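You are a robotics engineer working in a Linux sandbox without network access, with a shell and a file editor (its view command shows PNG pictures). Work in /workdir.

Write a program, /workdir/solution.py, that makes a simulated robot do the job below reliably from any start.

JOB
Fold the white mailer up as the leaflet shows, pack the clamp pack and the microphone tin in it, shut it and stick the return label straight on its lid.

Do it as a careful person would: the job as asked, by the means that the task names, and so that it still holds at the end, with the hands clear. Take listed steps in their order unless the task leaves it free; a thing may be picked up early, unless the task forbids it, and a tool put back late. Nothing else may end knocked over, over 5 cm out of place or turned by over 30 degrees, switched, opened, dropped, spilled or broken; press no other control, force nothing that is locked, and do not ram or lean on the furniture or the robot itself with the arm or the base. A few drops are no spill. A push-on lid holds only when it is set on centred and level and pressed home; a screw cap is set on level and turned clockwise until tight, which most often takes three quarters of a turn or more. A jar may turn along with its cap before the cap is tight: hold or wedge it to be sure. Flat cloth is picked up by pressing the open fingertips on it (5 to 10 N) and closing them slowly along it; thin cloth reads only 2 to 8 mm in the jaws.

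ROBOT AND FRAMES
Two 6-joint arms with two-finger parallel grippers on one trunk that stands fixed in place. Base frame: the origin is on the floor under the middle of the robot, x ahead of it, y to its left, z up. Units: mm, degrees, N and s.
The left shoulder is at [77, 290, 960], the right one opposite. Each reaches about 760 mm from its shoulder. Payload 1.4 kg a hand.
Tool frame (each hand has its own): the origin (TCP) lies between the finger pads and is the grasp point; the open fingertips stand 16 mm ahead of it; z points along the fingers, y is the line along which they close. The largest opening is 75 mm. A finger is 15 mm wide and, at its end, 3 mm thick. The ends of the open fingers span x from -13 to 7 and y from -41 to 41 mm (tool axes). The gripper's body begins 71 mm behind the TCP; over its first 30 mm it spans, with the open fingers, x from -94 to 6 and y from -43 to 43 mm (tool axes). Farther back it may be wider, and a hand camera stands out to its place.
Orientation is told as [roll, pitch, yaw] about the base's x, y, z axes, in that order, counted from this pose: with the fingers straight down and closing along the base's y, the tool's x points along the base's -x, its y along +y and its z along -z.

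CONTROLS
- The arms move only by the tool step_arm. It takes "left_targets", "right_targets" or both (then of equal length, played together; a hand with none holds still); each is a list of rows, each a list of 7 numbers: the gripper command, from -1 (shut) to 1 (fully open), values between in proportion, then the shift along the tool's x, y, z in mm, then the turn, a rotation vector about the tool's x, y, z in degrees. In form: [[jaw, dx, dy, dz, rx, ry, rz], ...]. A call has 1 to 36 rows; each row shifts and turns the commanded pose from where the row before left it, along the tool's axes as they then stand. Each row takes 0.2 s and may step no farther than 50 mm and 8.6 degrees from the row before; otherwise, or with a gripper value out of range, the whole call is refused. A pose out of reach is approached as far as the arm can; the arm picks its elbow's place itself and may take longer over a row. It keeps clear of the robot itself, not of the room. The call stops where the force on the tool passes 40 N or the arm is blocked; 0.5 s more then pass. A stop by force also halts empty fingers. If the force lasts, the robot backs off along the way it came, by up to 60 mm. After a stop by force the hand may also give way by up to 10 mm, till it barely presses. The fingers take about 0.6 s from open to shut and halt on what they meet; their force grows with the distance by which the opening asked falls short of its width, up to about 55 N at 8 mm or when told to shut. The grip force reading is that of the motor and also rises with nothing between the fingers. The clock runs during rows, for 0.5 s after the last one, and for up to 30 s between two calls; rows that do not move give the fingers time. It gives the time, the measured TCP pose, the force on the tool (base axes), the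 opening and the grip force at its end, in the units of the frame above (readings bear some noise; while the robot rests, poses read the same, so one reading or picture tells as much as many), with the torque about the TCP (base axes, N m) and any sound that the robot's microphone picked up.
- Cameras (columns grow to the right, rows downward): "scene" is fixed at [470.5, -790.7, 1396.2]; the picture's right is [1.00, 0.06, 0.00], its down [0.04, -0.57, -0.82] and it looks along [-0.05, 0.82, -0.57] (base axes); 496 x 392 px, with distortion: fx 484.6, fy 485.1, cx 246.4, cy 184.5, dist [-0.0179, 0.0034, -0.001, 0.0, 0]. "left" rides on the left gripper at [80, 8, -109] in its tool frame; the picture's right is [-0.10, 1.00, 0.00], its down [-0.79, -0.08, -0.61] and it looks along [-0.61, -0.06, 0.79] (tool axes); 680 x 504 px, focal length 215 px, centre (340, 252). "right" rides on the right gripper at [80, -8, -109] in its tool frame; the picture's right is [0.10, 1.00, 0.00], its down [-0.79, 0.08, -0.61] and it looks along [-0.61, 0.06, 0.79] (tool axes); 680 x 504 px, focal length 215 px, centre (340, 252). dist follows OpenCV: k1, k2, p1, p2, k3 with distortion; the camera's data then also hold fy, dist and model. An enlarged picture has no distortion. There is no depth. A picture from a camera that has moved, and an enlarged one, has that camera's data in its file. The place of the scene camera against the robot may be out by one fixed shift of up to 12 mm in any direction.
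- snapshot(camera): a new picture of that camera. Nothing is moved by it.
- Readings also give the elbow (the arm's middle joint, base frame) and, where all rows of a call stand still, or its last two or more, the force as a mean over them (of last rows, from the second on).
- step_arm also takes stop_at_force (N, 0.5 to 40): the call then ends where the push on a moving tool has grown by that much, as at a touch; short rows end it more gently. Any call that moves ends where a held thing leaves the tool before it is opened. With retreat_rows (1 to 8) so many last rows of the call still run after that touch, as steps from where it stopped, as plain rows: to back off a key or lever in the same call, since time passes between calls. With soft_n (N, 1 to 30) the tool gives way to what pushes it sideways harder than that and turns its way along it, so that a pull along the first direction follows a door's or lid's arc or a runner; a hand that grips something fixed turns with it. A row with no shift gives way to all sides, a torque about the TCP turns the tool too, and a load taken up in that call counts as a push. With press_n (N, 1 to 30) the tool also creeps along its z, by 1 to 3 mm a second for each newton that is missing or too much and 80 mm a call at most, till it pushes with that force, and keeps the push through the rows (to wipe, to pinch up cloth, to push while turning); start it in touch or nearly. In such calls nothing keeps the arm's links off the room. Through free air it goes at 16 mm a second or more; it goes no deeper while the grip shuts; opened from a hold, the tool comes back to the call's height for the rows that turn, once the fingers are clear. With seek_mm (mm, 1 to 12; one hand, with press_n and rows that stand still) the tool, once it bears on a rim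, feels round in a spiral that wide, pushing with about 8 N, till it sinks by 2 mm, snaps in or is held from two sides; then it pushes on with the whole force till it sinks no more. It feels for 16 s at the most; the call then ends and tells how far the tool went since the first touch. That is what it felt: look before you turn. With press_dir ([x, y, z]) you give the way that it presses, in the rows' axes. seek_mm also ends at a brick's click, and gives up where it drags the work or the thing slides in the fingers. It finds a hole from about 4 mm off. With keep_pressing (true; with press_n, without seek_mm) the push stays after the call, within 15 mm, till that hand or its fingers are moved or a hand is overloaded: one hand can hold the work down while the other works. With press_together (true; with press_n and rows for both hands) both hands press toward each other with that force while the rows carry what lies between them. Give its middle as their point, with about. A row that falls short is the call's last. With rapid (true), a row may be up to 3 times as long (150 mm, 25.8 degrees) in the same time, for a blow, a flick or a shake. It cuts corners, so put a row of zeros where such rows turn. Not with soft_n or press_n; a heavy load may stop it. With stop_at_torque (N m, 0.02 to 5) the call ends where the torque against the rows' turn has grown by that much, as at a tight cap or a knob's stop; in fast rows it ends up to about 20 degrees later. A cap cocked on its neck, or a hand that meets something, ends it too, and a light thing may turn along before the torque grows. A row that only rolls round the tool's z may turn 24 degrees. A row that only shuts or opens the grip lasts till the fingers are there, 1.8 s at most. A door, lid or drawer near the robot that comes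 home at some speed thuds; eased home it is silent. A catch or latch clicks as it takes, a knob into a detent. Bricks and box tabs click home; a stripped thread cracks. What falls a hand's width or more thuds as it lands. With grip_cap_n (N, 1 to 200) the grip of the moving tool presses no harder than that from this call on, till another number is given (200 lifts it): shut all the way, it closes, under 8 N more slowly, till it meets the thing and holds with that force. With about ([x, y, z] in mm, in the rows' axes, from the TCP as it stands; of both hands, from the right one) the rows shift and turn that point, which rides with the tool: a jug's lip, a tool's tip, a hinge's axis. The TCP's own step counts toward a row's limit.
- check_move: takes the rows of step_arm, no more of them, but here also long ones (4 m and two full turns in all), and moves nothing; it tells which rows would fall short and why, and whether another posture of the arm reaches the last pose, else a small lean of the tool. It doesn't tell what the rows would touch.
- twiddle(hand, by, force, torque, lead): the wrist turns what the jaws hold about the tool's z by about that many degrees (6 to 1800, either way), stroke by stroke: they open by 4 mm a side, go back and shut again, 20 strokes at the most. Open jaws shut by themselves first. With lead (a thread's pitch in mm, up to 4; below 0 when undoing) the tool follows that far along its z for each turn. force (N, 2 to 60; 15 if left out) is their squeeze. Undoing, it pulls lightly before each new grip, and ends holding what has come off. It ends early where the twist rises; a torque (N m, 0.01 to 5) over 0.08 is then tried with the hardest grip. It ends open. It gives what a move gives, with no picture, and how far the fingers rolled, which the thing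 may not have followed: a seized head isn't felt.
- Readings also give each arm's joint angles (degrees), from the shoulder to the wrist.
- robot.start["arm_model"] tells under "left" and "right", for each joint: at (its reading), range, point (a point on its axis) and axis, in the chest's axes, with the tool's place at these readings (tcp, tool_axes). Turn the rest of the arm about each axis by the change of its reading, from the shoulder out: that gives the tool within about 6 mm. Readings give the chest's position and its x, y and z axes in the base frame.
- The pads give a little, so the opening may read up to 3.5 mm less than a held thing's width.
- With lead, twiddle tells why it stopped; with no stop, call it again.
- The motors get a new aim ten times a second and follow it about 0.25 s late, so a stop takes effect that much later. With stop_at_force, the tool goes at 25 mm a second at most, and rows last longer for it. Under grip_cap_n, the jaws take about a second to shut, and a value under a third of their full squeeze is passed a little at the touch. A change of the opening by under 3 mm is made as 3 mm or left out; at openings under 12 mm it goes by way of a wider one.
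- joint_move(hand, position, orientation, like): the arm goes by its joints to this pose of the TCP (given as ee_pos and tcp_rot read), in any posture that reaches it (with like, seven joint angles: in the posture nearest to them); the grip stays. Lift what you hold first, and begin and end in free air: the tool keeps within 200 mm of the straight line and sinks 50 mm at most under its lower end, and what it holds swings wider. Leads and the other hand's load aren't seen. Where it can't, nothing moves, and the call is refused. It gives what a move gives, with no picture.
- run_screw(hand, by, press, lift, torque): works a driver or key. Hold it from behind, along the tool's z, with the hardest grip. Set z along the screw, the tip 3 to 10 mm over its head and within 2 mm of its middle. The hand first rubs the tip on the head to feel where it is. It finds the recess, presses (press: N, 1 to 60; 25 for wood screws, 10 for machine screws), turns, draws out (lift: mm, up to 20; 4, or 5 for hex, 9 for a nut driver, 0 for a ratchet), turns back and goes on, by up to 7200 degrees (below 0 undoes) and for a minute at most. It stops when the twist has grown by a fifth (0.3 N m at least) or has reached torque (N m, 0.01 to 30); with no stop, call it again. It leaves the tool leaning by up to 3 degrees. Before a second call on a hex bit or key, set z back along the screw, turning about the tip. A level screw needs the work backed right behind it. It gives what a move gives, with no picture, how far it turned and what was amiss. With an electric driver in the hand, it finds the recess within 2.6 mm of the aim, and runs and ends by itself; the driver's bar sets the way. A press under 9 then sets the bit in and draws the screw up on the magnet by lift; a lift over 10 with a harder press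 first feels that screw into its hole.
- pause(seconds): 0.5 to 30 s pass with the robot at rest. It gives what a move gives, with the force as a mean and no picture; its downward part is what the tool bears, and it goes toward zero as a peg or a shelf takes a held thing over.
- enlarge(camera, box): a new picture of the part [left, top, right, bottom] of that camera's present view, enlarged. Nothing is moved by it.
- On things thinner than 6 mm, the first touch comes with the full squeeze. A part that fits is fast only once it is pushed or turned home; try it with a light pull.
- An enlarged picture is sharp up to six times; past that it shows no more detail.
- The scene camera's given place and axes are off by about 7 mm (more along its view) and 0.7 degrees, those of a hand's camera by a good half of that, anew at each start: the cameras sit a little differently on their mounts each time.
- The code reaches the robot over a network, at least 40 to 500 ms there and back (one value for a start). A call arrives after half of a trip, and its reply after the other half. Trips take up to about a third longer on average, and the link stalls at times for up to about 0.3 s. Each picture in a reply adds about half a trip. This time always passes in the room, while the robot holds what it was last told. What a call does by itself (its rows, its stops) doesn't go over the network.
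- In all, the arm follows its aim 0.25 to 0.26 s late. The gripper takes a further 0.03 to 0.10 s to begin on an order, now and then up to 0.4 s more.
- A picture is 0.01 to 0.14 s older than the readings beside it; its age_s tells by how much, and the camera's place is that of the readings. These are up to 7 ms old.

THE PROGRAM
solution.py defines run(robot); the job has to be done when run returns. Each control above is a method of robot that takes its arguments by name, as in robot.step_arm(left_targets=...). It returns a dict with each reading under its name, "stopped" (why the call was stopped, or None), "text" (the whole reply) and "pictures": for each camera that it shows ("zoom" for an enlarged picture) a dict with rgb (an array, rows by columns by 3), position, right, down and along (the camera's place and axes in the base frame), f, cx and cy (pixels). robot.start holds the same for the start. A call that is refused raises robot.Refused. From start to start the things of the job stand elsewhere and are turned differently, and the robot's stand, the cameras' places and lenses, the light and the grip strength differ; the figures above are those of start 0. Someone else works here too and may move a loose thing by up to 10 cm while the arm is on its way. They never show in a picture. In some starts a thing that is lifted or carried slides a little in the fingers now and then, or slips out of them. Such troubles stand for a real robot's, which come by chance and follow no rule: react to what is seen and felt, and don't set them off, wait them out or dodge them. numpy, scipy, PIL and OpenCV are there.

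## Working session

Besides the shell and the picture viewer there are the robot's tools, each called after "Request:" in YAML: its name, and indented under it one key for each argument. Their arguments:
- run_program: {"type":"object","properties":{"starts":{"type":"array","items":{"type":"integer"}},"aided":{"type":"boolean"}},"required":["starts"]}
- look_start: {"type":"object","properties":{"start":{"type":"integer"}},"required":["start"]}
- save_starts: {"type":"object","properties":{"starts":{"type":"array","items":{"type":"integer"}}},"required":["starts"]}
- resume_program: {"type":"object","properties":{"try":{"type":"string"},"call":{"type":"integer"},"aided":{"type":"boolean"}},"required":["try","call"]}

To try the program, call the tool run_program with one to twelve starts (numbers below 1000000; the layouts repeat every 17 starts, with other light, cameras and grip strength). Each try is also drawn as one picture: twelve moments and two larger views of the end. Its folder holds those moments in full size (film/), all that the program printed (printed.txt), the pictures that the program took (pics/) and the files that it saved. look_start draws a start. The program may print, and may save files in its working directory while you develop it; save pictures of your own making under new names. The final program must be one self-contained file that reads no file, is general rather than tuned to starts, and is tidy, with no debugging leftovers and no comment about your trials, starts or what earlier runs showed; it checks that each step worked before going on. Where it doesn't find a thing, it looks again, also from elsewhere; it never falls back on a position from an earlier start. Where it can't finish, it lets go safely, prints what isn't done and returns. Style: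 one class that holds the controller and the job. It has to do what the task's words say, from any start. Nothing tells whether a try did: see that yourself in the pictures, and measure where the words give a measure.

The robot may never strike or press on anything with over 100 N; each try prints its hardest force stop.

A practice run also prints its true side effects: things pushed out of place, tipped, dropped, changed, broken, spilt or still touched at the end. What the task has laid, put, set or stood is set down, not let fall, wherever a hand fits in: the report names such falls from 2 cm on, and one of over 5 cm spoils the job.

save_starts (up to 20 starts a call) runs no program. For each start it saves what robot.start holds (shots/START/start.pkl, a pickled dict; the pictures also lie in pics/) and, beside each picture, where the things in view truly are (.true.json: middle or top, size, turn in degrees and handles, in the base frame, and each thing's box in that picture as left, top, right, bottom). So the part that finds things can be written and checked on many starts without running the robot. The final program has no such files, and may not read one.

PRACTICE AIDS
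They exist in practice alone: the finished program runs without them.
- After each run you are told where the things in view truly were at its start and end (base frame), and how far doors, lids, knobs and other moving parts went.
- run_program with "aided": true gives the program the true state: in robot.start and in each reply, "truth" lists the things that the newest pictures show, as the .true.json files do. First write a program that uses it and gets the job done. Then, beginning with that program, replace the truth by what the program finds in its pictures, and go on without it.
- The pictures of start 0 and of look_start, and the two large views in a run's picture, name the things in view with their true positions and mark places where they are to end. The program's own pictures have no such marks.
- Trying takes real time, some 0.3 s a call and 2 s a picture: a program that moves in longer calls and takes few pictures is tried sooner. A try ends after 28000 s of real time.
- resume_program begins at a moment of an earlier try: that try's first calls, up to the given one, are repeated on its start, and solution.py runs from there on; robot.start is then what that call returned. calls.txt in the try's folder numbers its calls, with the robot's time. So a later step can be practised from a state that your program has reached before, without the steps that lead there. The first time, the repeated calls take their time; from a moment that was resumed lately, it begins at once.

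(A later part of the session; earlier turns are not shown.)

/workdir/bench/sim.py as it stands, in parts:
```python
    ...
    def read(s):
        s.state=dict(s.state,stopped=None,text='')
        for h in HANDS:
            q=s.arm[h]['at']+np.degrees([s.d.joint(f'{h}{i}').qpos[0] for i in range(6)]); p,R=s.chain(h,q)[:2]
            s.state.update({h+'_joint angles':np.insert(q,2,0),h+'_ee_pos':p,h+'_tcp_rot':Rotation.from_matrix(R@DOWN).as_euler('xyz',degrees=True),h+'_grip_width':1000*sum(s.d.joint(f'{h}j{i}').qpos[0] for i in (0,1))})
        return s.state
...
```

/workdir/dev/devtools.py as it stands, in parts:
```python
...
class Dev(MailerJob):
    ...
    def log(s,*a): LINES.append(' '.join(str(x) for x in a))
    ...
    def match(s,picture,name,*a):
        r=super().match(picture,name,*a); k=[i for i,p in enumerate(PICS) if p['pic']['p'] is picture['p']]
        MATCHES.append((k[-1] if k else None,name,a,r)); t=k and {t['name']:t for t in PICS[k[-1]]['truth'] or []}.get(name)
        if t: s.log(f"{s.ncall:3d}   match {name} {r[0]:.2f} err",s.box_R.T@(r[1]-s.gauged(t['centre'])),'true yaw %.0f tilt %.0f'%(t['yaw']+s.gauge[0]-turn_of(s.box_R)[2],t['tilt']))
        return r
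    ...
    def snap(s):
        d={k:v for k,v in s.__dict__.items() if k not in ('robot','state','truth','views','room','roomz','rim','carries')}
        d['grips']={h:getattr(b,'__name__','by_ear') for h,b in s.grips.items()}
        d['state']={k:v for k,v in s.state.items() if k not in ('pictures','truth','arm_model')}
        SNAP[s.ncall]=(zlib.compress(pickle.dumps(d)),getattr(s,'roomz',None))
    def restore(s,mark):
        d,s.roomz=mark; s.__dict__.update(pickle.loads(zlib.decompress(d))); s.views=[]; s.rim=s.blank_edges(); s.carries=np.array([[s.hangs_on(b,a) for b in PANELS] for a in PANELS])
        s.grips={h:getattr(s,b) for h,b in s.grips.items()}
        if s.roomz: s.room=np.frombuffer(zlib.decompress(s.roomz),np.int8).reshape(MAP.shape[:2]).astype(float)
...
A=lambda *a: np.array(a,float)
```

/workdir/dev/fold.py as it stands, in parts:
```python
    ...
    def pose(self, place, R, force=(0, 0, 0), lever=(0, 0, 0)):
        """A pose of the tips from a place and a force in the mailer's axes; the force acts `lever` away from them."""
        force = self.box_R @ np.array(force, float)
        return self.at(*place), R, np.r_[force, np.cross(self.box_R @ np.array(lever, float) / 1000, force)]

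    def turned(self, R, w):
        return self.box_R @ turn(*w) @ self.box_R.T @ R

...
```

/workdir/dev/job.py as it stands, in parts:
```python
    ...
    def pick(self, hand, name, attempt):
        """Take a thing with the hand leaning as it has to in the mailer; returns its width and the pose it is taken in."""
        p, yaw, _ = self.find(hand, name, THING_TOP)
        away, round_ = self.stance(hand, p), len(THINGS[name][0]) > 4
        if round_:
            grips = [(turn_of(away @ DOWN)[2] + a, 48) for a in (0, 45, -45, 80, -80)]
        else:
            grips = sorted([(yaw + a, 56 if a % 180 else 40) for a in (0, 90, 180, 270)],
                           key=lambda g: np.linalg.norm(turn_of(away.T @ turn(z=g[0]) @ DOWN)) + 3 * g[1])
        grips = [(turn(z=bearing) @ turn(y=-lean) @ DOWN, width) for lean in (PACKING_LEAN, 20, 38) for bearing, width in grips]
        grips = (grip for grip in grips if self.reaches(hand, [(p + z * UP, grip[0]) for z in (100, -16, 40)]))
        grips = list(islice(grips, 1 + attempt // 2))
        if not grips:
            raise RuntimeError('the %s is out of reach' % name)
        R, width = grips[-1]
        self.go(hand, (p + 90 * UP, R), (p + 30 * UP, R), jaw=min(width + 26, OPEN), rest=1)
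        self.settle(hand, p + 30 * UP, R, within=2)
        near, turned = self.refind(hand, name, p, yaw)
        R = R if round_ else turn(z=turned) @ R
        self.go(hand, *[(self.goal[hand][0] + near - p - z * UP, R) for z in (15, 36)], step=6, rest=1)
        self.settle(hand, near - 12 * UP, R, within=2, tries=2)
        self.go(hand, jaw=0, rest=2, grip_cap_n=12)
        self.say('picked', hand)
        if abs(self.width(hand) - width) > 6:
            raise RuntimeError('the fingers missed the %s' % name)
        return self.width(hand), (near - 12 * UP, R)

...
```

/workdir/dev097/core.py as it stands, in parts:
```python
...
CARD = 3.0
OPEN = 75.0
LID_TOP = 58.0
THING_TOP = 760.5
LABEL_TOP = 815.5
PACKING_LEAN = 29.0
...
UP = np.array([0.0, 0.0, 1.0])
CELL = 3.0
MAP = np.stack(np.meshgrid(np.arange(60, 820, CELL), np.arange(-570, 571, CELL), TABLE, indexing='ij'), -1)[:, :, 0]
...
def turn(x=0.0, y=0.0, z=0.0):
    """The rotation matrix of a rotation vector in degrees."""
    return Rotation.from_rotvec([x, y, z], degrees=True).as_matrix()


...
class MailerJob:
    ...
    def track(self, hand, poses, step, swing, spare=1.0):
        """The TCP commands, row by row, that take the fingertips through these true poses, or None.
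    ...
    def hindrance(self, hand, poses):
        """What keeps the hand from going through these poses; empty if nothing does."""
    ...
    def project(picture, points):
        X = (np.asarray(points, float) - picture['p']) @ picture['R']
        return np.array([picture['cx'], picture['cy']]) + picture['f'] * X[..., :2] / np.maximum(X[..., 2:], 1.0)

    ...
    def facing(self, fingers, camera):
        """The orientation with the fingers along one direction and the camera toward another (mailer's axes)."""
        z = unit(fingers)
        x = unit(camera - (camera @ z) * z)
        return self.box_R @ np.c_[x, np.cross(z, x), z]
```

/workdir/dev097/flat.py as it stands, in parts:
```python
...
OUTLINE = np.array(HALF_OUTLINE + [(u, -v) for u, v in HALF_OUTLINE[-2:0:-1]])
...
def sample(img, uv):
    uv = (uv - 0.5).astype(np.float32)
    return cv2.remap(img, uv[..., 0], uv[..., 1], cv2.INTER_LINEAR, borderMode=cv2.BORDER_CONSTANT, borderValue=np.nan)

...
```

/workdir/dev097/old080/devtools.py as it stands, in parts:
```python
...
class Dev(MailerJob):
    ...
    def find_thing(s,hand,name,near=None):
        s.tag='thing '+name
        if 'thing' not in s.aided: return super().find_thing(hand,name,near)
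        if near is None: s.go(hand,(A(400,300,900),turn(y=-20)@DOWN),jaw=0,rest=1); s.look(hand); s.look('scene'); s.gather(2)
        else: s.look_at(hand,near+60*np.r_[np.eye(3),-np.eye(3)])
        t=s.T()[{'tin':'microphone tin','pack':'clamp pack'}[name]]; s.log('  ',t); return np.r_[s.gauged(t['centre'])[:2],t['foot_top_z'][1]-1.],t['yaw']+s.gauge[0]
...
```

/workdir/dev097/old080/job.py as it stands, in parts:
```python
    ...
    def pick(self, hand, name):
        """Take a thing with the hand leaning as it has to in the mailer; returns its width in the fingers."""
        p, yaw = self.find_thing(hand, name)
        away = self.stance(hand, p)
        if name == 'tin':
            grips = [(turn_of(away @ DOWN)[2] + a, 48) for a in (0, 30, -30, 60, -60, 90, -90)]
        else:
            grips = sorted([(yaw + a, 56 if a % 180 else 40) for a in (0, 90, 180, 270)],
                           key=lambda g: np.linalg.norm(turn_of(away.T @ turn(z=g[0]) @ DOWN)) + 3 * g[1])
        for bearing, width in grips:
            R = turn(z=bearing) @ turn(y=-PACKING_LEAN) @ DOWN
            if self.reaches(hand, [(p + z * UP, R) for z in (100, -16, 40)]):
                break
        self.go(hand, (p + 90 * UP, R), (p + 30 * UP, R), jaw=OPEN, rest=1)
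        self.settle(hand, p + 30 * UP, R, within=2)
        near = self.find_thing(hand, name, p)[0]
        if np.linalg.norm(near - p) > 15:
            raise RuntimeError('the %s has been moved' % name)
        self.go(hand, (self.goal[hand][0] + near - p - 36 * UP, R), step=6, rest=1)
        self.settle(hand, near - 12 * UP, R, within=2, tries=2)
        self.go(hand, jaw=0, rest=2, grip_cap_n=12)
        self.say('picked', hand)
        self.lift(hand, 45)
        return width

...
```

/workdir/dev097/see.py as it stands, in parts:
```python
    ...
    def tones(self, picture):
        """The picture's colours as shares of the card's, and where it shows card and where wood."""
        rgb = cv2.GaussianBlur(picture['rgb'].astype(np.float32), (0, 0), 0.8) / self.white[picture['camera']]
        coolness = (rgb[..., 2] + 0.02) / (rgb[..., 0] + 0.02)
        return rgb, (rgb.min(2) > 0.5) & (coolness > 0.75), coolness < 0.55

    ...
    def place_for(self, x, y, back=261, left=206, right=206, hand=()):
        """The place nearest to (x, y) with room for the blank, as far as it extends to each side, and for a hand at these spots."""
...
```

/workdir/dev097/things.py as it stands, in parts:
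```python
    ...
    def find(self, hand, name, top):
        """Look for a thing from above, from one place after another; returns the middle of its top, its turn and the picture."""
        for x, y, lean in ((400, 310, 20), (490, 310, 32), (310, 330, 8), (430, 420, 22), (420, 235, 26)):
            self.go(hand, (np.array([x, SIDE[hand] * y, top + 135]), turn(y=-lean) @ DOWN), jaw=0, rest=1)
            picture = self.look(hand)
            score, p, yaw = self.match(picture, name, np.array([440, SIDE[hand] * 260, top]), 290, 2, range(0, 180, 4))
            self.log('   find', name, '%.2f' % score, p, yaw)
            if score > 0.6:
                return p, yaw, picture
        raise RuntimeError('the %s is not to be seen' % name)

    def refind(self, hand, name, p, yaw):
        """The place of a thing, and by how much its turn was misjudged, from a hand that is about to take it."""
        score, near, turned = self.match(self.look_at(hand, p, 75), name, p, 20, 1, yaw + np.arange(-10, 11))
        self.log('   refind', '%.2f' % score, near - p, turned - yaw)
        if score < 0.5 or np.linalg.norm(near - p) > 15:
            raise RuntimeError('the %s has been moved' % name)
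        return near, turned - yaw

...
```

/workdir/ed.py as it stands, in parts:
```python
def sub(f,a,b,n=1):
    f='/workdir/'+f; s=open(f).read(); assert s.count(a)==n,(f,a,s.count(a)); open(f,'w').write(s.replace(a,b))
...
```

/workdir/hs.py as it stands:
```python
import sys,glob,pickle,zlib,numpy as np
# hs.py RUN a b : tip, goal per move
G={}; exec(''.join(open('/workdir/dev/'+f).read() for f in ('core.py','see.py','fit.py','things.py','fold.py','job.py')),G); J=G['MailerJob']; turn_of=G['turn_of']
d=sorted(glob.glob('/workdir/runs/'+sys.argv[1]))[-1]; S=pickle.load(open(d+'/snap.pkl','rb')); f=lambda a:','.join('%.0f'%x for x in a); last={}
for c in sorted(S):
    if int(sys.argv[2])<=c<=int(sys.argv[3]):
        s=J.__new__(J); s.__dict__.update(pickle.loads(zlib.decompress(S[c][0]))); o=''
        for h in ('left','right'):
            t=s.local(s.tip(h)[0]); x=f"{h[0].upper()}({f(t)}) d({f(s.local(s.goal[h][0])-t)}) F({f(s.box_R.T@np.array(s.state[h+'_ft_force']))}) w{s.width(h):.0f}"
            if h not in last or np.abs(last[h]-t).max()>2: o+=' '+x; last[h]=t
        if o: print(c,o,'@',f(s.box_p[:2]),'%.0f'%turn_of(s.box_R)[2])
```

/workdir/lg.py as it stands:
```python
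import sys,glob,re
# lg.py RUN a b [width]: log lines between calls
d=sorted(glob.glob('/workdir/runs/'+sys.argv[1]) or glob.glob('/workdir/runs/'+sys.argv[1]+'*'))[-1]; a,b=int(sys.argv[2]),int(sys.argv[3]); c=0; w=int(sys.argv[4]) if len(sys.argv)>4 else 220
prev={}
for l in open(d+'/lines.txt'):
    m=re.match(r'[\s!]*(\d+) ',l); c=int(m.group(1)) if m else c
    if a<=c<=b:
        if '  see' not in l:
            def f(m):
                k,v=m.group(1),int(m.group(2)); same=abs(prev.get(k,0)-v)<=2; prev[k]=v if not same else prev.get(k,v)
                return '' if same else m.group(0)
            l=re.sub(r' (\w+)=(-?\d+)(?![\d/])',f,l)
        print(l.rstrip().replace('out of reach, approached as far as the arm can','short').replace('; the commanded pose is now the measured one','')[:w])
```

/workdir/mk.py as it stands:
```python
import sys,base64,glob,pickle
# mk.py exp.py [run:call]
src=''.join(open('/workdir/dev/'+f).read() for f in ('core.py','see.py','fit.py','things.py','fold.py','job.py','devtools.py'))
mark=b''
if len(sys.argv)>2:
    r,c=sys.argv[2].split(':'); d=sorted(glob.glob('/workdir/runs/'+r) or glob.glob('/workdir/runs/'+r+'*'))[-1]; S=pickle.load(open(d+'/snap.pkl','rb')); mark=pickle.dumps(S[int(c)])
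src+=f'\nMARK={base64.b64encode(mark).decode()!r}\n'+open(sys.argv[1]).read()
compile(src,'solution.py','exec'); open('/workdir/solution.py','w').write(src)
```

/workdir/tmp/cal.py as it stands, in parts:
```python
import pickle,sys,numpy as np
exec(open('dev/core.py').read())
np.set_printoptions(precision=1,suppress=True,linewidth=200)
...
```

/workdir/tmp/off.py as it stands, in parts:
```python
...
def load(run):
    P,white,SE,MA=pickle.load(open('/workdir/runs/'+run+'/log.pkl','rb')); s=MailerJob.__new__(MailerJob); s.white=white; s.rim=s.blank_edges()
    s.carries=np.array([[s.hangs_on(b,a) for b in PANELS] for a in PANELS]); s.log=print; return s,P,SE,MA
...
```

View /workdir/tmp/a.jpg

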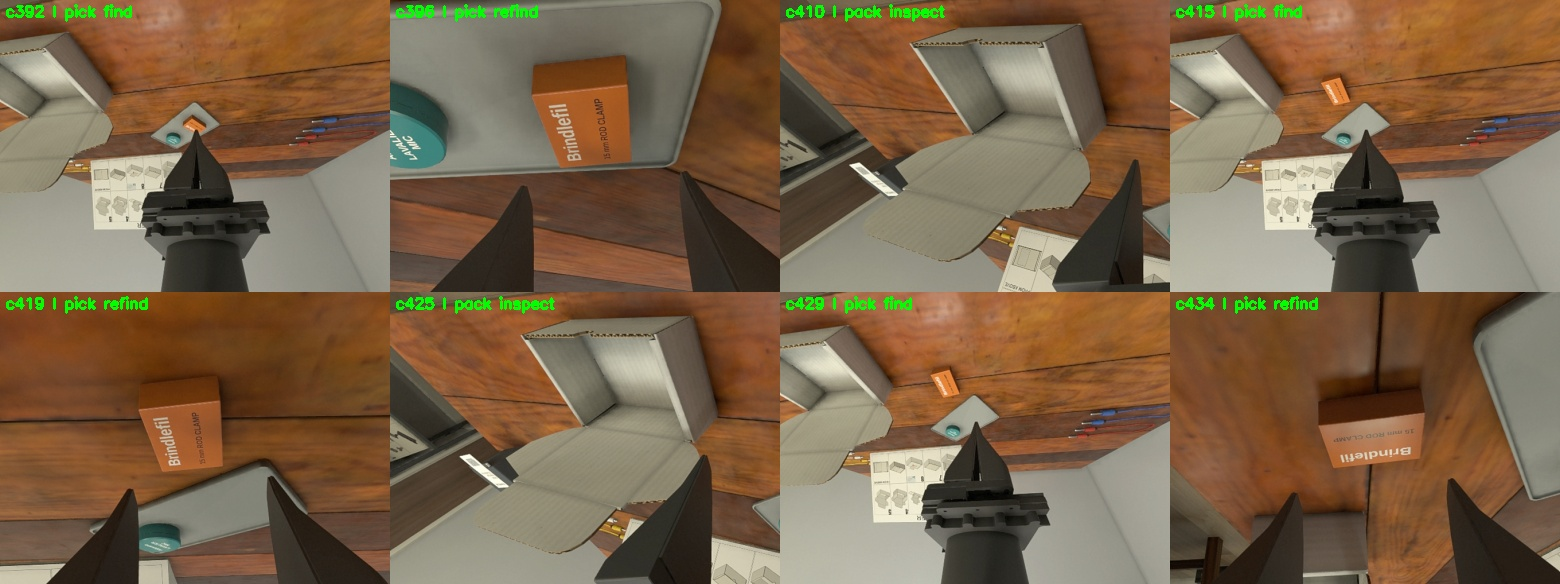

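```bash
cd /workdir && cat > tmp/t2.py <<'E'
exec(open('/workdir/tmp/off.py').read())
for run in ('101_start174','097_start157'):
    s,P,SE,MA=load(run)
    for k,name,a,r in MA:
        if k is None or name!='clamp pack' or a[1]==60: continue
        d=dict(P[k]['pic']); d['rgb']=np.ascontiguousarray(cv2.imdecode(d['jpg'],1)[...,::-1]); o=[]
        t={t['name']:t for t in P[k]['truth']}[name]; g=P[k]['gauge']; c=turn(z=g[0])@np.array(t['centre'])+g[1]
        for dz in (0,-4):
            sc,p,y=s.match(d,name,a[0]+dz*UP,*a[1:]); o.append('%.2f (%.0f,%.0f)'%(sc,*(p-c)[:2]))
        ring=p+[0,0,-17]+45*np.array([(np.cos(t),np.sin(t),0) for t in np.radians(range(0,360,15))])
        w=np.nanmean(s.sample(np.float32(s.tones(d)[2]),s.project(d,ring[None])))
        print(run,P[k]['call'],a[1],o,'wood %.2f'%w)
E
python3 tmp/t2.py; cat tmp/bench1.txt
```

```text
101_start174 392 290 ['0.61 (-5,4)', '0.61 (-1,4)'] wood 0.10
101_start174 396 20 ['0.75 (-1,-1)', '0.76 (3,2)'] wood 0.17
101_start174 415 290 ['0.66 (-5,8)', '0.67 (-3,6)'] wood 1.00
101_start174 419 20 ['0.46 (-7,2)', '0.59 (-2,2)'] wood 0.95
101_start174 429 290 ['0.66 (-5,8)', '0.66 (-3,6)'] wood 1.00
101_start174 434 20 ['0.36 (-1,11)', '0.49 (-2,5)'] wood 1.00
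101_start174 444 290 ['0.67 (-5,8)', '0.67 (-3,6)'] wood 1.00
101_start174 449 20 ['0.36 (-1,10)', '0.50 (-2,5)'] wood 1.00
101_start174 459 290 ['0.67 (-5,8)', '0.66 (-1,6)'] wood 1.00
101_start174 465 20 ['0.45 (-6,2)', '0.58 (-3,2)'] wood 1.00
101_start174 475 290 ['0.67 (-5,8)', '0.66 (-3,6)'] wood 1.00
101_start174 481 20 ['0.46 (-6,2)', '0.59 (-3,2)'] wood 1.00
097_start157 388 290 ['0.59 (-7,0)', '0.59 (1,2)'] wood 0.13
097_start157 390 290 ['0.74 (-1,2)', '0.73 (3,2)'] wood 0.05
097_start157 394 20 ['0.73 (1,0)', '0.74 (5,3)'] wood 0.12
097_start157 412 290 ['0.62 (-7,-1)', '0.62 (1,1)'] wood 0.08
097_start157 418 20 ['0.74 (-0,-1)', '0.75 (5,2)'] wood 0.17
```

```bash
cd /workdir && python3 lg.py 101_start180 0 130 210 | cut -c1-210; grep -n "target\|blank\|calibrated" runs/101_start180/lines.txt | cut -c1-150 | head
```

```text
blank 0.66298836 [237.  99. 740.] -14.999999999999998
calibrated on 16 views to [1.6 1.7 1.8 2.3] [ 0.5 -1.   0.4  0.3  0.3  0.1  5.9  0.  -9.  -0.1  0.2 -0.  -1.8 -0.2  0.6  2.2 -1.3  4.5  1.5 -0.3  4.8  0.1 -0.   0.5]
gauge -0.4 [-0.1 -0.7]
target [333. -20. 740.] from [248.9  95.3 740. ] -15.38074769583374
 68   see q0.44 moved 2 err 2,1,-0
   dodge left 3
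 72 steered L(32,22,3) d(-7,0,-2) r(-0,1,-0) F(-2,3,7) w0 R(189,-203,-2) d(13,4,3) r(1,-2,0) F(-4,0,4) w0  |box 54,-80,2 y5 t0
 74 steered L(32,19,3) d(-13,4,-2) r(1,2,-0) F(2,4,6) w0 R(195,-205,-2) d(19,10,3) r(2,-3,0) F(-6,-1,5) w0  |box 55,-83,1 y5 t0
blank 0.8704932 [270.   3. 740.] -12.000000000000002
 84   see q0.51 moved 4 err 4,1,1
target [333. -20. 740.] from [273.6   1.  740. ] -10.944603325501845
100 trouble in steer: a pose is out of reach L(-82,317,242) d(-3,1,3) r(0,-0,0) F(-1,-1,-1) w0 R(40,-330,243) d(0,1,2) r(0,-1,-0) F(2,1,-1) w0  |box 4,1,2 y1 t0
blank 0.86971986 [270.   3. 740.] -12.000000000000002
109   see q0.51 moved 4 err 4,1,1
target [333. -20. 740.] from [273.7   1.2 740. ] -10.929971761229213
125 trouble in steer: a pose is out of reach L(-83,317,243) d(-2,1,2) r(0,-0,0) F(1,-1,-1) w0 R(40,-331,244) d(-0,1,1) r(0,-0,-0) F(1,0,-0) w0  |box 4,1,2 y1 t0
blank 0.8686948 [270.   3. 740.] -12.000000000000002
1:blank 0.66298836 [237.  99. 740.] -14.999999999999998
2:calibrated on 16 views to [1.6 1.7 1.8 2.3] [ 0.5 -1.   0.4  0.3  0.3  0.1  5.9  0.  -9.  -0.1  0.2 -0.  -1.8 -0.2  0.6  2.2 -1.3  4.5  1.5 -0.3  4.
4:target [333. -20. 740.] from [248.9  95.3 740. ] -15.38074769583374
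9:blank 0.8704932 [270.   3. 740.] -12.000000000000002
11:target [333. -20. 740.] from [273.6   1.  740. ] -10.944603325501845
13:blank 0.86971986 [270.   3. 740.] -12.000000000000002
15:target [333. -20. 740.] from [273.7   1.2 740. ] -10.929971761229213
17:blank 0.8686948 [270.   3. 740.] -12.000000000000002
19:target [333. -20. 740.] from [273.8   1.1 740. ] -10.907453576351092
21:blank 0.8697475 [270.   3. 740.] -12.000000000000002
```

```bash
cd /workdir && python3 - <<'E'
from ed import *
sub('dev/things.py',"""            if score > 0.6:
                return p, yaw, picture""","""            if score > 0.58:
                return p, yaw, picture""")
sub('dev/things.py',"if score < 0.5 or np.linalg.norm(near - p) > 15:","if score < 0.36 or np.linalg.norm(near - p) > 15:")
sub('dev/things.py',"""    def refind(self""","""    def find_thing(self, hand, name):
        \"\"\"The middle of a thing's top, which is lower where it lies on the bare table than on the tray, and its turn.\"\"\"
        p, yaw, picture = self.find(hand, name, THING_TOP)
        around = p - 17 * UP + 45 * np.array([[turn(z=a)[:, 0] for a in range(0, 360, 15)]])
        wood = np.nan_to_num(self.sample(np.float32(self.tones(picture)[2]), self.project(picture, around)))
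        return p - TRAY * (wood.mean() > 0.7) * UP, yaw

    def refind(self""")
sub('dev/core.py',"THING_TOP = 760.5\n","TRAY = 4.0\nTHING_TOP = 760.5\n")
sub('dev/job.py',"p, yaw, _ = self.find(hand, name, THING_TOP)","p, yaw = self.find_thing(hand, name)")
E
python3 hs.py 101_start180 60 76 | cut -c1-220; python3 show.py 101_start180 66-84 lrs 3; for r in 097_start163 093_start146 082_start112; do grep "target\|steered\|dodge\|trouble in steer\|!" runs/$r/lines.txt | head -12 | cut -c1-200; done
```

```text
63  L(-69,149,19) d(-3,1,-2) F(-0,1,2) w0 R(74,-147,21) d(-2,-3,-4) F(0,0,2) w0 @ 249,95 -15
65  L(-73,149,16) d(-2,2,-2) F(1,-1,1) w0 @ 249,95 -15
66  R(72,-150,16) d(-1,-3,-4) F(0,1,1) w0 @ 249,95 -15
68  L(-70,150,16) d(-2,2,-2) F(1,-0,1) w0 R(74,-149,16) d(-1,-3,-4) F(0,1,1) w0 @ 246,95 -15
72  L(32,22,3) d(-7,0,-2) F(-2,3,7) w0 R(189,-203,-2) d(13,4,3) F(-4,0,4) w0 @ 246,95 -15
74  L(32,19,3) d(-13,4,-2) F(2,4,6) w0 R(195,-205,-2) d(19,10,3) F(-6,-1,5) w0 @ 246,95 -15
/workdir/runs/101_start180 7
target [336. -20. 740.] from [248.6  95.6 740. ] -15.387588764311438
   dodge left 3
   ! 76 stopped in row 15 (left hand): the force on the tool passed its limit at 40 N (the readings are from after the stop); the commande
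 76 trouble in steer: stopped in row 15 (left hand): the force on the tool passed its limit at 40 N (the readings are from after the stop); the commanded pose is now the measured one L(-68,143,-1) d(0
target [336. -20. 740.] from [250.   94.3 740. ] -17.154572431617716
106 steered L(33,17,3) d(-9,8,-2) r(2,2,-0) F(-2,1,2) w0 R(189,-194,-2) d(18,3,3) r(1,-3,-0) F(-6,0,5) w0  |box 7,-17,1 y1 t0
107 steered L(33,20,3) d(-18,13,-2) r(3,3,-0) F(3,-2,0) w0 R(202,-199,-2) d(23,11,3) r(2,-4,0) F(-8,-0,5) w0  |box 7,-16,1 y2 t0
target [336. -20. 740.] from [246.2  77.5 740. ] -16.140437007881477
137 steered L(25,39,2) d(-1,1,-1) r(1,1,-0) F(-3,5,8) w0 R(207,-186,-2) d(-4,8,3) r(3,1,-1) F(-1,5,7) w0  |box 118,-69,2 y16 t0
138 steered L(25,39,2) d(-3,3,-1) r(1,0,-0) F(-1,5,7) w0 R(207,-185,-2) d(-8,15,3) r(3,2,0) F(1,2,7) w0  |box 118,-69,2 y16 t0
target [336. -20. 740.] from [336.7 -21.7 740. ] -1.3682321861850497
   dodge right 3
target [333. -20. 740.] from [248.8  95.6 740. ] -15.395019583471534
   dodge left 3
 72 steered L(31,23,3) d(-5,-0,-2) r(-0,1,-0) F(-3,4,7) w0 R(192,-200,-2) d(11,1,3) r(1,-2,-0) F(-5,-0,4) w0  |box 66,-71,2 y5 t0
 74 steered L(32,19,2) d(-11,3,-1) r(1,1,-0) F(1,3,7) w0 R(203,-205,-2) d(11,8,3) r(2,-2,-0) F(-6,-1,4) w0  |box 67,-74,2 y6 t0
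target [333. -20. 740.] from [288.3   6.1 740. ] -10.27056179031638
101 steered L(102,120,1) d(-22,1,-0) r(-0,5,-0) F(-3,3,4) w0 R(22,-160,0) d(-6,5,1) r(1,2,-1) F(-4,-2,6) w0  |box 64,-17,2 y9 t0
102 steered L(101,120,2) d(-42,1,-1) r(1,8,-0) F(4,3,4) w0 R(21,-158,0) d(-11,8,1) r(1,2,-0) F(-1,-1,7) w0 LBe=1 |box 64,-17,2 y9 t0
target [333. -20. 740.] from [337.7 -23.5 740. ] 1.6223293200793727
   dodge right 3
   ! 394 stopped in row 15 (left hand): the held thing left the tool; the commanded pose is now the measured one
   ! 401 heard: click
target [369. -29. 740.] from [248.7  95.5 740. ] -15.354333412973263
   dodge left 18
 78 steered L(68,22,4) d(-5,2,-3) r(1,1,0) F(-5,0,6) w0 R(238,-199,-1) d(2,2,2) r(0,-0,-0) F(-6,-3,3) w0  |box 140,-53,2 y11 t0
 79 steered L(68,22,3) d(-9,3,-2) r(1,1,0) F(2,-2,6) w0 R(241,-198,-1) d(2,2,2) r(0,0,-0) F(-6,-3,4) w0  |box 140,-53,2 y11 t0
target [369. -29. 740.] from [361.7   6.2 740. ] -5.011081099533532
 96 steered L(-68,95,-0) d(9,-5,1) r(-1,-2,-0) F(-3,5,4) w0 R(72,-161,-1) d(4,3,2) r(1,-0,-0) F(-5,-2,4) w0  |box 4,-28,2 y5 t0
 97 steered L(-68,95,-1) d(18,-10,2) r(-2,-3,-0) F(-4,5,4) w0 R(74,-160,-2) d(6,5,3) r(1,-1,-0) F(-6,-2,5) w0  |box 4,-28,2 y5 t0
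target [369. -29. 740.] from [364.  -24.1 740. ] 0.7619348781190977
   ! 319 right hand out of reach, approached as far as the arm can: row 14 (row 14: the arm would meet the other arm; short by 4.0 mm and 4
   ! 320 stopped in row 1 (left hand): the arm was blocked (arm near the other arm); the commanded pose is now the measured one
   ! 322 left hand out of reach, approached as far as the arm can: row 2 (row 2: the arm would meet the other arm; short by 14.0 mm and 0.0
   ! 350 right hand out of reach, approached as far as the arm can: row 14 (row 14: the arm would meet the other arm; short by 5.0 mm and 4
```

View /workdir/tmp/a.jpg

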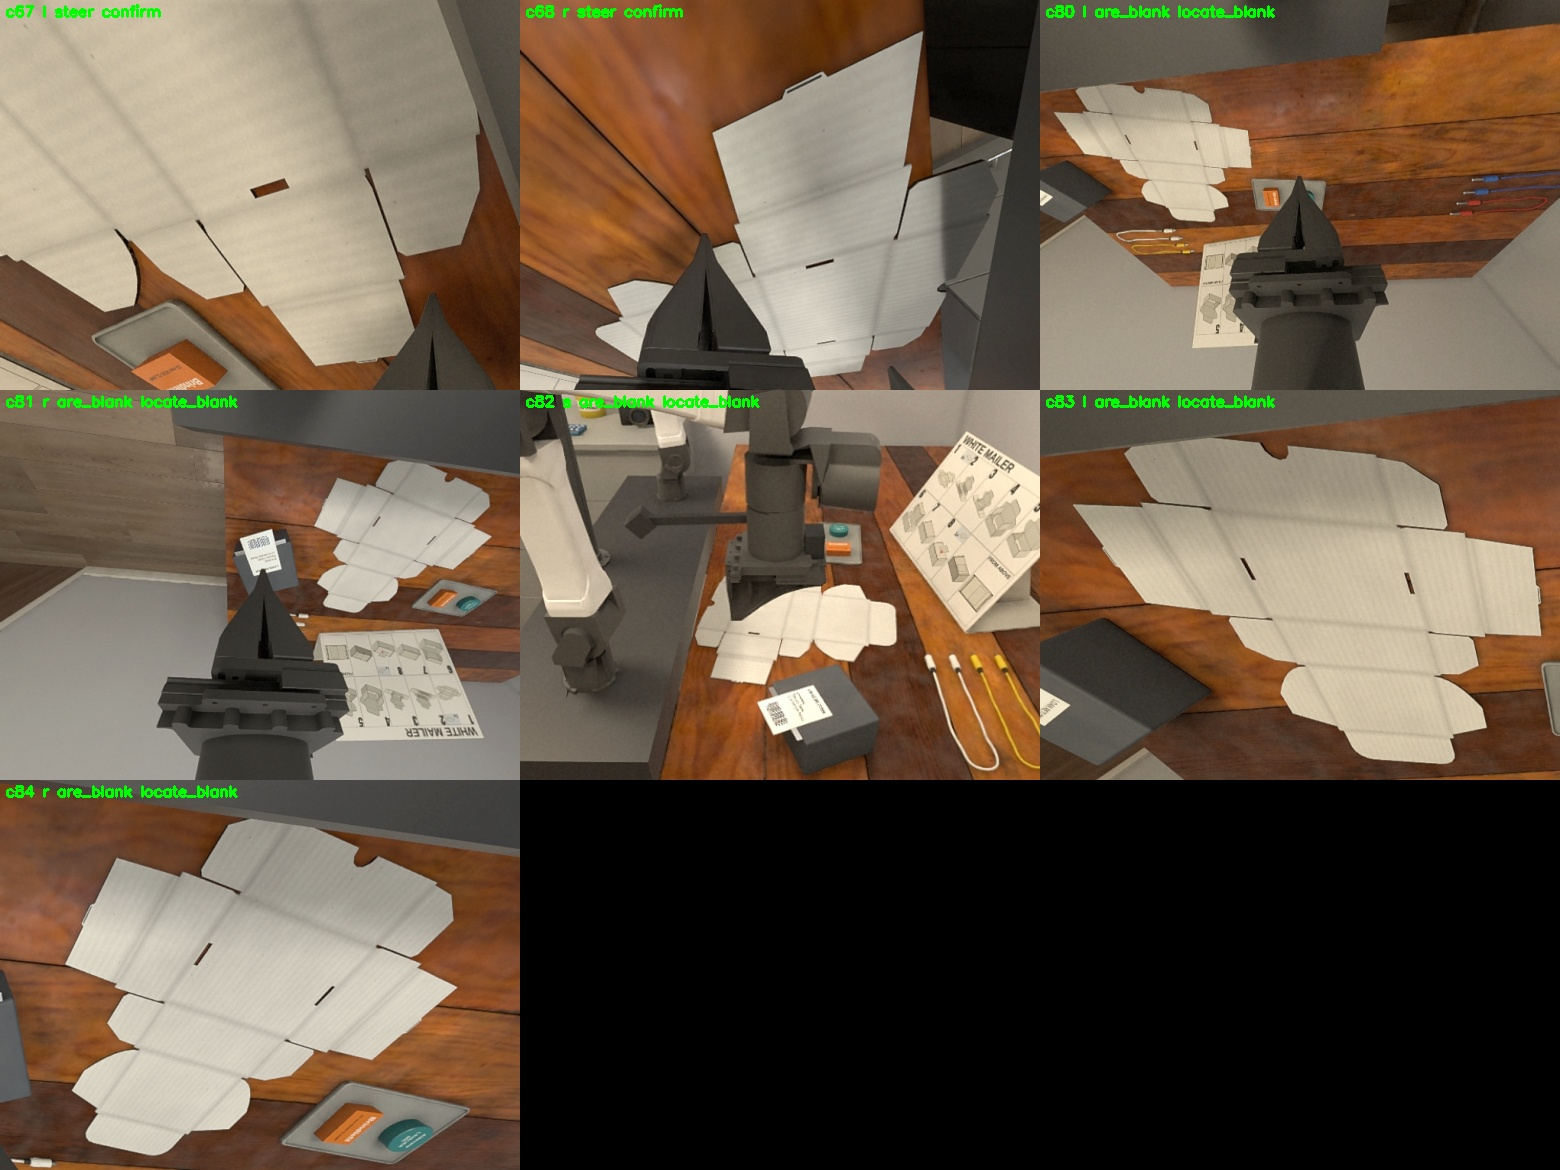

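```bash
cd /workdir && grep -v "see q\|calibrated\|gauge\|blank " runs/101_start186/lines.txt | sed 's/ (the readings.*measured one//' | cut -c1-170; for r in 097_start169 101_start176 097_start163 093_start146 093_start152; do echo $r; grep "pinch \|tilt \|> front\|dodge\|trouble in prise" runs/$r/lines.txt | head -14| sed 's/ (the readings.*measured one//' | grep -v "ear\|beside" | cut -c1-130; done; cat tmp/bench1.txt
```

```text
target [315. -14. 740.] from [261.9   5.9 740. ] 24.377464774800465
 71 steered L(164,42,-0) d(-16,12,1) r(3,4,-0) F(-2,6,3) w0 R(-63,-141,0) d(1,4,1) r(1,-0,0) F(4,-3,6) w0  |box 55,-50,2 y-25 t0
 73 steered L(161,40,1) d(-29,26,0) r(5,6,-0) F(4,-2,2) w0 R(-71,-135,-0) d(10,2,1) r(0,-2,0) F(2,-4,6) w0 LBe=1 |box 51,-48,2 y-27 t0
target [315. -14. 740.] from [310.8 -17.5 740. ] -0.13807636575882457
   dodge right 3
   dodge right 12
159 pinch 0.35 30N 27N R(-50,-49,-1) d(-21,4,3) r(2,5,-0) F(2,-2,26) w0  |box 3,-1,1 y-0 t0
   dodge right 6
   ! 163 stopped in row 7 (right hand): the force on the tool passed its limit at 42 N (the readings are from after the stop); the commande
163 trouble in prise_front: stopped in row 7 (right hand): the force on the tool passed its limit at 42 N L(-58,343,245) d(0,0,0) r(0,0,0) F(0,-1,-0) w0 R(-59,-54,5) d(0,
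177 > front @313,-17,0  |box 2,1,2 y-0 t0
   dodge right 9
189 pinch 0.35 30N 0N R(-53,-48,1) d(-18,3,1) r(2,5,-0) F(2,0,25) w0  |box 1,0,2 y1 t0
   dodge right 3
   ! 192 stopped in row 7 (right hand): the force on the tool passed its limit at 41 N (the readings are from after the stop); the commande
192 trouble in prise_front: stopped in row 7 (right hand): the force on the tool passed its limit at 41 N L(-15,211,136) d(0,0,0) r(0,0,0) F(-1,-1,-0) w25 R(-67,-56,5) d(
207 > front @317,-17,1  |box 1,1,2 y0 t0
   dodge right 6
   ! 217 right hand out of reach, approached as far as the arm can: row 19 (row 19: the arm would meet the robot's body; short by 3.0 mm an
218 pinch 0.35 30N 6N R(-66,-52,-1) d(-5,7,2) r(2,2,0) F(1,1,26) w12  |box 2,1,2 y0 t0
   dodge right 3
221 tilt 0N R(-58,-47,-0) d(-44,2,7) r(-0,11,-3) F(3,-5,34) w0  |box 2,1,2 y0 t0
234 > front @322,-16,2  |box 2,-0,2 y0 t0
   dodge right 6
245 pinch 0.35 30N 6N R(-67,-51,-1) d(-5,6,3) r(2,2,-0) F(2,0,28) w16  |box 4,-1,2 y0 t0
247 tilt 44N R(-61,-46,1) d(-38,1,7) r(-1,10,-2) F(2,-1,32) w0  |box 4,-1,2 y0 t0
259 > front @330,-17,2  |box 1,1,2 y1 t0
   dodge right 3
271 pinch 0.35 30N 15N R(-81,-52,-1) d(9,7,3) r(2,-1,-1) F(-5,0,30) w67  |box 2,-1,1 y0 t0
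273 tilt 0N R(-46,-46,7) d(-20,1,19) r(0,6,-2) F(3,2,26) w18  |box 2,-1,1 y0 t0
283 > front @329,-17,2  |box 2,1,2 y1 t0
   dodge right 3
   ! 295 stopped in row 1 (right hand): the force on the tool passed its limit at 40 N (the readings are from after the stop); the commande
295 trouble in prise_front: stopped in row 1 (right hand): the force on the tool passed its limit at 40 N L(-11,212,138) d(0,0,0) r(0,0,0) F(-1,0,0) w50 R(-73,-44,5) d(0,
311 > front @331,-16,2  |box 1,1,2 y0 t0
311 STOPPED the front is not folded  |box 1,1,2 y0 t0
097_start169
   dodge right 3
185 pinch 0.15 30N 8N R(-74,-46,-0) d(2,1,2) r(1,1,-0) F(-4,0,28) w69  |box 5,2,1 y-0 t0
187 tilt 0N R(-45,-43,10) d(-19,-2,17) r(-1,6,-2) F(-1,-2,26) w28  |box 5,2,1 y-0 t0
199 > front @321,-18,2  |box 2,1,2 y-0 t0
   dodge right 6
210 pinch 0.25 30N 8N R(-64,-49,1) d(-8,4,1) r(1,3,-0) F(1,1,26) w38  |box 3,1,1 y-0 t0
212 tilt 12N R(-40,-45,1) d(-44,-0,15) r(-1,11,-3) F(1,-3,30) w0  |box 2,1,1 y-0 t0
224 > front @322,-17,2  |box 2,0,2 y0 t0
   dodge right 6
235 pinch 0.25 30N 8N R(-64,-47,1) d(-7,2,1) r(1,3,-1) F(0,-1,26) w33  |box 2,0,1 y0 t0
237 tilt 29N R(-44,-43,1) d(-43,-2,14) r(-1,11,-3) F(5,-2,31) w0  |box 2,0,1 y0 t0
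249 > front @323,-17,2  |box 3,1,2 y0 t0
   dodge right 3
261 pinch 0.25 30N 16N R(-77,-49,-2) d(5,4,4) r(1,0,-1) F(-4,-0,27) w68  |box 5,0,1 y0 t0
101_start176
142 trouble in prise_front: stopped in row 1 (right hand): the force on the tool passed its limit at 40 N L(-123,350,242) d(0,0,0)
155 > front @381,-17,1  |box 0,1,1 y0 t0
161 pinch 0.35 30N 9N R(-83,-52,-3) d(12,7,5) r(2,-2,-0) F(-0,0,28) w68  |box 1,-2,1 y0 t0
162 tilt 7N R(-64,-50,21) d(-1,5,5) r(2,1,-2) F(-2,0,29) w58 F=51 |box 2,-2,1 y0 t0
172 > front @382,-17,2  |box 2,1,2 y-0 t0
205 > front @383,-17,2 F=95 LFe=-44 RFe=-44 |box 1,1,2 y-0 t0
413   match clamp pack 0.79 err [-1.3  4.1  8.5] true yaw 86 tilt 0
417   match clamp pack 0.73 err [-3.4  1.1  8.5] true yaw 86 tilt 0
430   match clamp pack 0.76 err [-5.   5.4  9. ] true yaw 86 tilt 0
430   match clamp pack 0.61 err [-2.6 -3.8  9. ] true yaw 86 tilt 0
432   match microphone tin 0.19 err [  45.4 -235.6    8.5] true yaw 80 tilt 0
434   match microphone tin 0.16 err [ 330.2 -233.5    8.5] true yaw 80 tilt 0
436   match microphone tin 0.84 err [-4.1  2.4  8.5] true yaw 80 tilt 0
443   match microphone tin 0.80 err [-4.2  1.4  8.5] true yaw 80 tilt 0
097_start163
   dodge left 3
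   dodge right 3
216 pinch 0.25 30N 15N R(-75,-51,-2) d(3,6,3) r(2,0,-1) F(-2,1,27) w69  |box 7,-1,1 y1 t0
218 tilt 0N R(-47,-46,13) d(-18,1,14) r(0,6,-2) F(-0,-2,27) w37 F=3 |box 7,-1,1 y1 t0
228 > front @341,-22,-1 F=3 |box 2,1,2 y1 t0
   dodge right 3
238 pinch 0.25 30N 14N R(-77,-49,-1) d(6,4,3) r(1,0,-1) F(-3,2,28) w67 F=4 |box 5,1,1 y1 t0
239 tilt 16N R(-65,-47,19) d(-1,2,7) r(1,2,-2) F(-3,0,26) w53 F=47 |box 7,1,2 y1 t0
249 > front @349,-22,-0  |box 2,1,2 y1 t0
282 > front @350,-22,0 F=95 LFe=-43 RFe=-43 |box 2,-0,1 y0 t0
   dodge left 6
   dodge left 9
528   match clamp pack 0.74 err [-2.6 -0.7  8.5] true yaw -0 tilt 0
532   match clamp pack 0.74 err [-0.6 -1.7  8.5] true yaw -0 tilt 0
093_start146
   dodge left 3
   dodge right 3
180 pinch 0.15 30N 15N R(-73,-48,-0) d(1,3,2) r(1,0,-0) F(-3,0,28) w72  |box 6,-0,1 y1 t0
181 tilt 0N R(-44,-46,11) d(-19,1,17) r(-1,6,-2) F(-1,-3,28) w31  |box 6,-0,1 y1 t0
191 > front @342,-24,2  |box 2,1,1 y1 t0
200 pinch 0.15 30N 15N R(-81,-47,-2) d(9,2,4) r(1,-1,-0) F(-3,0,27) w67  |box 1,-1,1 y0 t0
201 tilt 17N R(-69,-45,20) d(3,0,7) r(1,0,-1) F(-5,-1,27) w53 F=46 |box 3,0,1 y0 t0
211 > front @346,-25,2  |box 2,0,2 y0 t0
243 > front @347,-24,2 F=95 LFe=-43 RFe=-43 |box 2,-0,1 y0 t0
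093_start152
   dodge right 3
152 pinch 0.03 30N 14N R(-70,-42,2) d(-2,-3,-0) r(0,1,0) F(-3,-1,27) w71  |box 6,-0,1 y-0 t0
154 tilt 0N R(-39,-41,7) d(-24,-4,21) r(-3,7,-2) F(2,-0,25) w16 F=1 |box 5,-0,1 y-0 t0
166 > front @314,-19,1 F=1 |box 2,-0,1 y-0 t0
   dodge right 3
176 pinch 0.03 30N 14N R(-72,-42,1) d(1,-3,0) r(0,1,-0) F(-4,0,28) w68 F=1 |box 4,1,1 y0 t0
178 tilt 0N R(-56,-41,17) d(-10,-4,10) r(-1,3,-1) F(-0,1,28) w47 F=20 |box 5,1,1 y0 t0
190 > front @319,-20,2  |box 3,-0,2 y-0 t0
   dodge right 15
231 > front @320,-20,2 F=94 LFe=-42 RFe=-42 |box 3,-0,2 y-1 t0
```

```bash
cd /workdir && cat > tmp/t3.py <<'E'
exec(open('/workdir/tmp/off.py').read())
ims=[]
for run,c in (('101_start186',135),('101_start180',60),('101_start185',100)):
    S=pickle.load(open('/workdir/runs/'+run+'/snap.pkl','rb')); k=min(k for k in S if k>=c); s=Dev.__new__(Dev); s.restore(S[k]); s.box_R=np.eye(3)
    im=cv2.resize(np.uint8(np.clip(s.room*3+128,0,255)*(s.room>0)),None,fx=1.36,fy=1.36); im=cv2.cvtColor(im,cv2.COLOR_GRAY2BGR)
    t=s.place_for(378,-8); print(run,t)
    cv2.polylines(im,[np.int32((OUTLINE+t[:2]-MAP[0,0,:2])[:,::-1]/CELL*1.36)],True,(0,0,255),1); ims.append(im[::-1,::-1])
P=load('101_start186')[1]; p=[p for p in P if p['cam']=='scene'][1]; a=cv2.imdecode(p['pic']['jpg'],1); p=[p for p in P if p['cam']=='right' and 'locate' in p['tag']][1]; b=cv2.imdecode(p['pic']['jpg'],1)
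top=np.hstack(ims); bot=np.hstack([cv2.resize(a,(top.shape[1]//2,600)),cv2.resize(b,(top.shape[1]-top.shape[1]//2,600))])
cv2.imwrite('/workdir/tmp/a.jpg',np.vstack([top,bot]))
E
python3 tmp/t3.py; cat tmp/bench1.txt; python3 hs.py 101_start186 120 160 | cut -c1-150 | tail -12
```

```text
101_start186 [315. -14. 740.]
101_start180 [333. -20. 740.]
101_start185 [372. -23. 740.]
VAR / 600
        return total=>/ 1e9
        return total
  flat 38 q 0.44 p10 0.39 rms [1.64 2.2  0.37] max [4.2 6.6 0.9] ang med 1.0 >8: 0/15
  up 145 q 0.28 p10 0.20 rms [1.87 2.43 0.5 ] max [9.5 6.9 1.6] ang med 1.0 >8: 8/74
124  R(8,-40,91) d(1,-0,-1) F(-0,-3,0) w0 @ 311,-17 -0
127  R(8,-89,98) d(1,-1,2) F(2,3,-0) w0 @ 311,-17 -0
130  R(39,-32,128) d(0,2,2) F(1,0,0) w0 @ 311,-17 -0
133  R(40,-18,93) d(-0,-2,-3) F(-3,-1,1) w0 @ 311,-17 -0
136  R(24,-72,105) d(5,2,5) F(1,1,-1) w0 @ 311,-17 -0
139  R(10,-22,82) d(-1,2,-2) F(-2,-3,0) w0 @ 311,-17 -0
141  R(-62,-310,243) d(1,-3,2) F(-2,-1,-3) w0 @ 311,-17 -0
146  R(-75,-42,23) d(-4,-3,-3) F(0,1,2) w75 @ 312,-18 -0
149  R(-82,-47,17) d(-0,-1,-1) F(-2,-1,1) w75 @ 312,-18 -0
152  L(-58,343,245) d(-0,-0,-0) F(-1,-0,-1) w0 R(-78,-48,17) d(1,0,1) F(1,0,0) w75 @ 309,-16 0
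158  R(-78,-51,5) d(7,6,-4) F(-6,-1,33) w74 @ 309,-16 0
159  R(-50,-49,-1) d(-21,4,3) F(2,-2,26) w0 @ 309,-16 0
```

View /workdir/tmp/a.jpg

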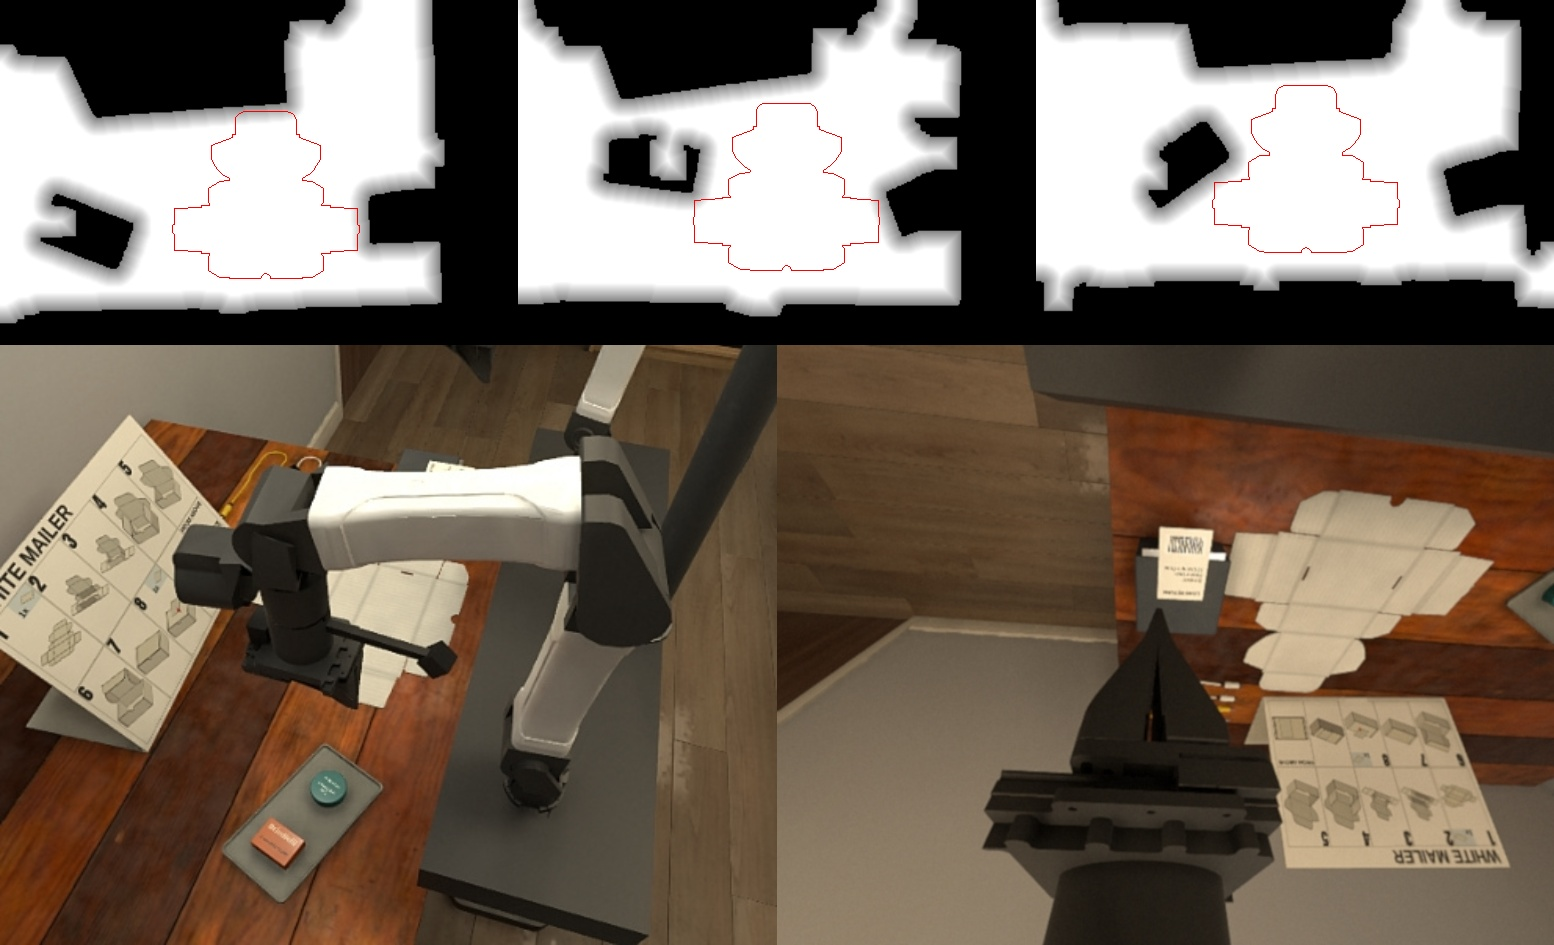

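```bash
cd /workdir && cat > dev/e50.py <<'E'
def experiment(s):
    s.log('box',s.box_p)
    for hand in ('right',):
      for v in (-70,-45,-15,20):
        for cam,yaw in (((0,-1),0),((0,1),0)):
          row=[]
          for lean in (-0.2,0,0.15,0.25,0.35,0.45,0.6):
            edge,out,camera=A(-109,v,0),A(-1,0,0),A(*cam,0); axis=np.cross(out,UP)
            def on_toe(R, place, angle, force):
                lever = turn(*(angle * axis)) @ (out * OPEN / 2)
                return s.pose(place - lever, s.turned(R, angle * axis), force, lever)
            def on_heel(R, angle, width, press, share=0.9):
                lever = turn(*(angle * axis)) @ (-out * width / 2)
                return s.pose(edge - width * out + CARD * UP - lever, s.turned(R, angle * axis), -press * UP, share * lever)
            R=s.facing(-lean*camera-UP,camera); pre=on_toe(R,edge+7*out+60*UP,0,0*UP)
            if s.track(hand,[pre],40,8) is None: row.append('   -   '); continue
            t=next((a for a in (-8,-6,-4,-2,0) if not s.hindrance(hand,[pre,on_toe(R,edge+7*out+14*UP,a,0*UP),on_toe(R,edge+7*out,a,-4*UP)])),9)
            f=next((f for f in (30,26,22,18,14) if not s.hindrance(hand,[pre,on_heel(R,-2.3,OPEN,f,0.2)])),0)
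            g=next((f for f in (30,26,22,18,14) if not s.hindrance(hand,[pre,on_heel(R,4,68,f),on_heel(R,44,68,f)])),0)
            row.append('%2d/%2d/%2d'%(t,f,g))
          s.log(hand,v,cam,' '.join(row))
E
python3 mk.py dev/e50.py 101_start186:141
```

```text
(no output)
```

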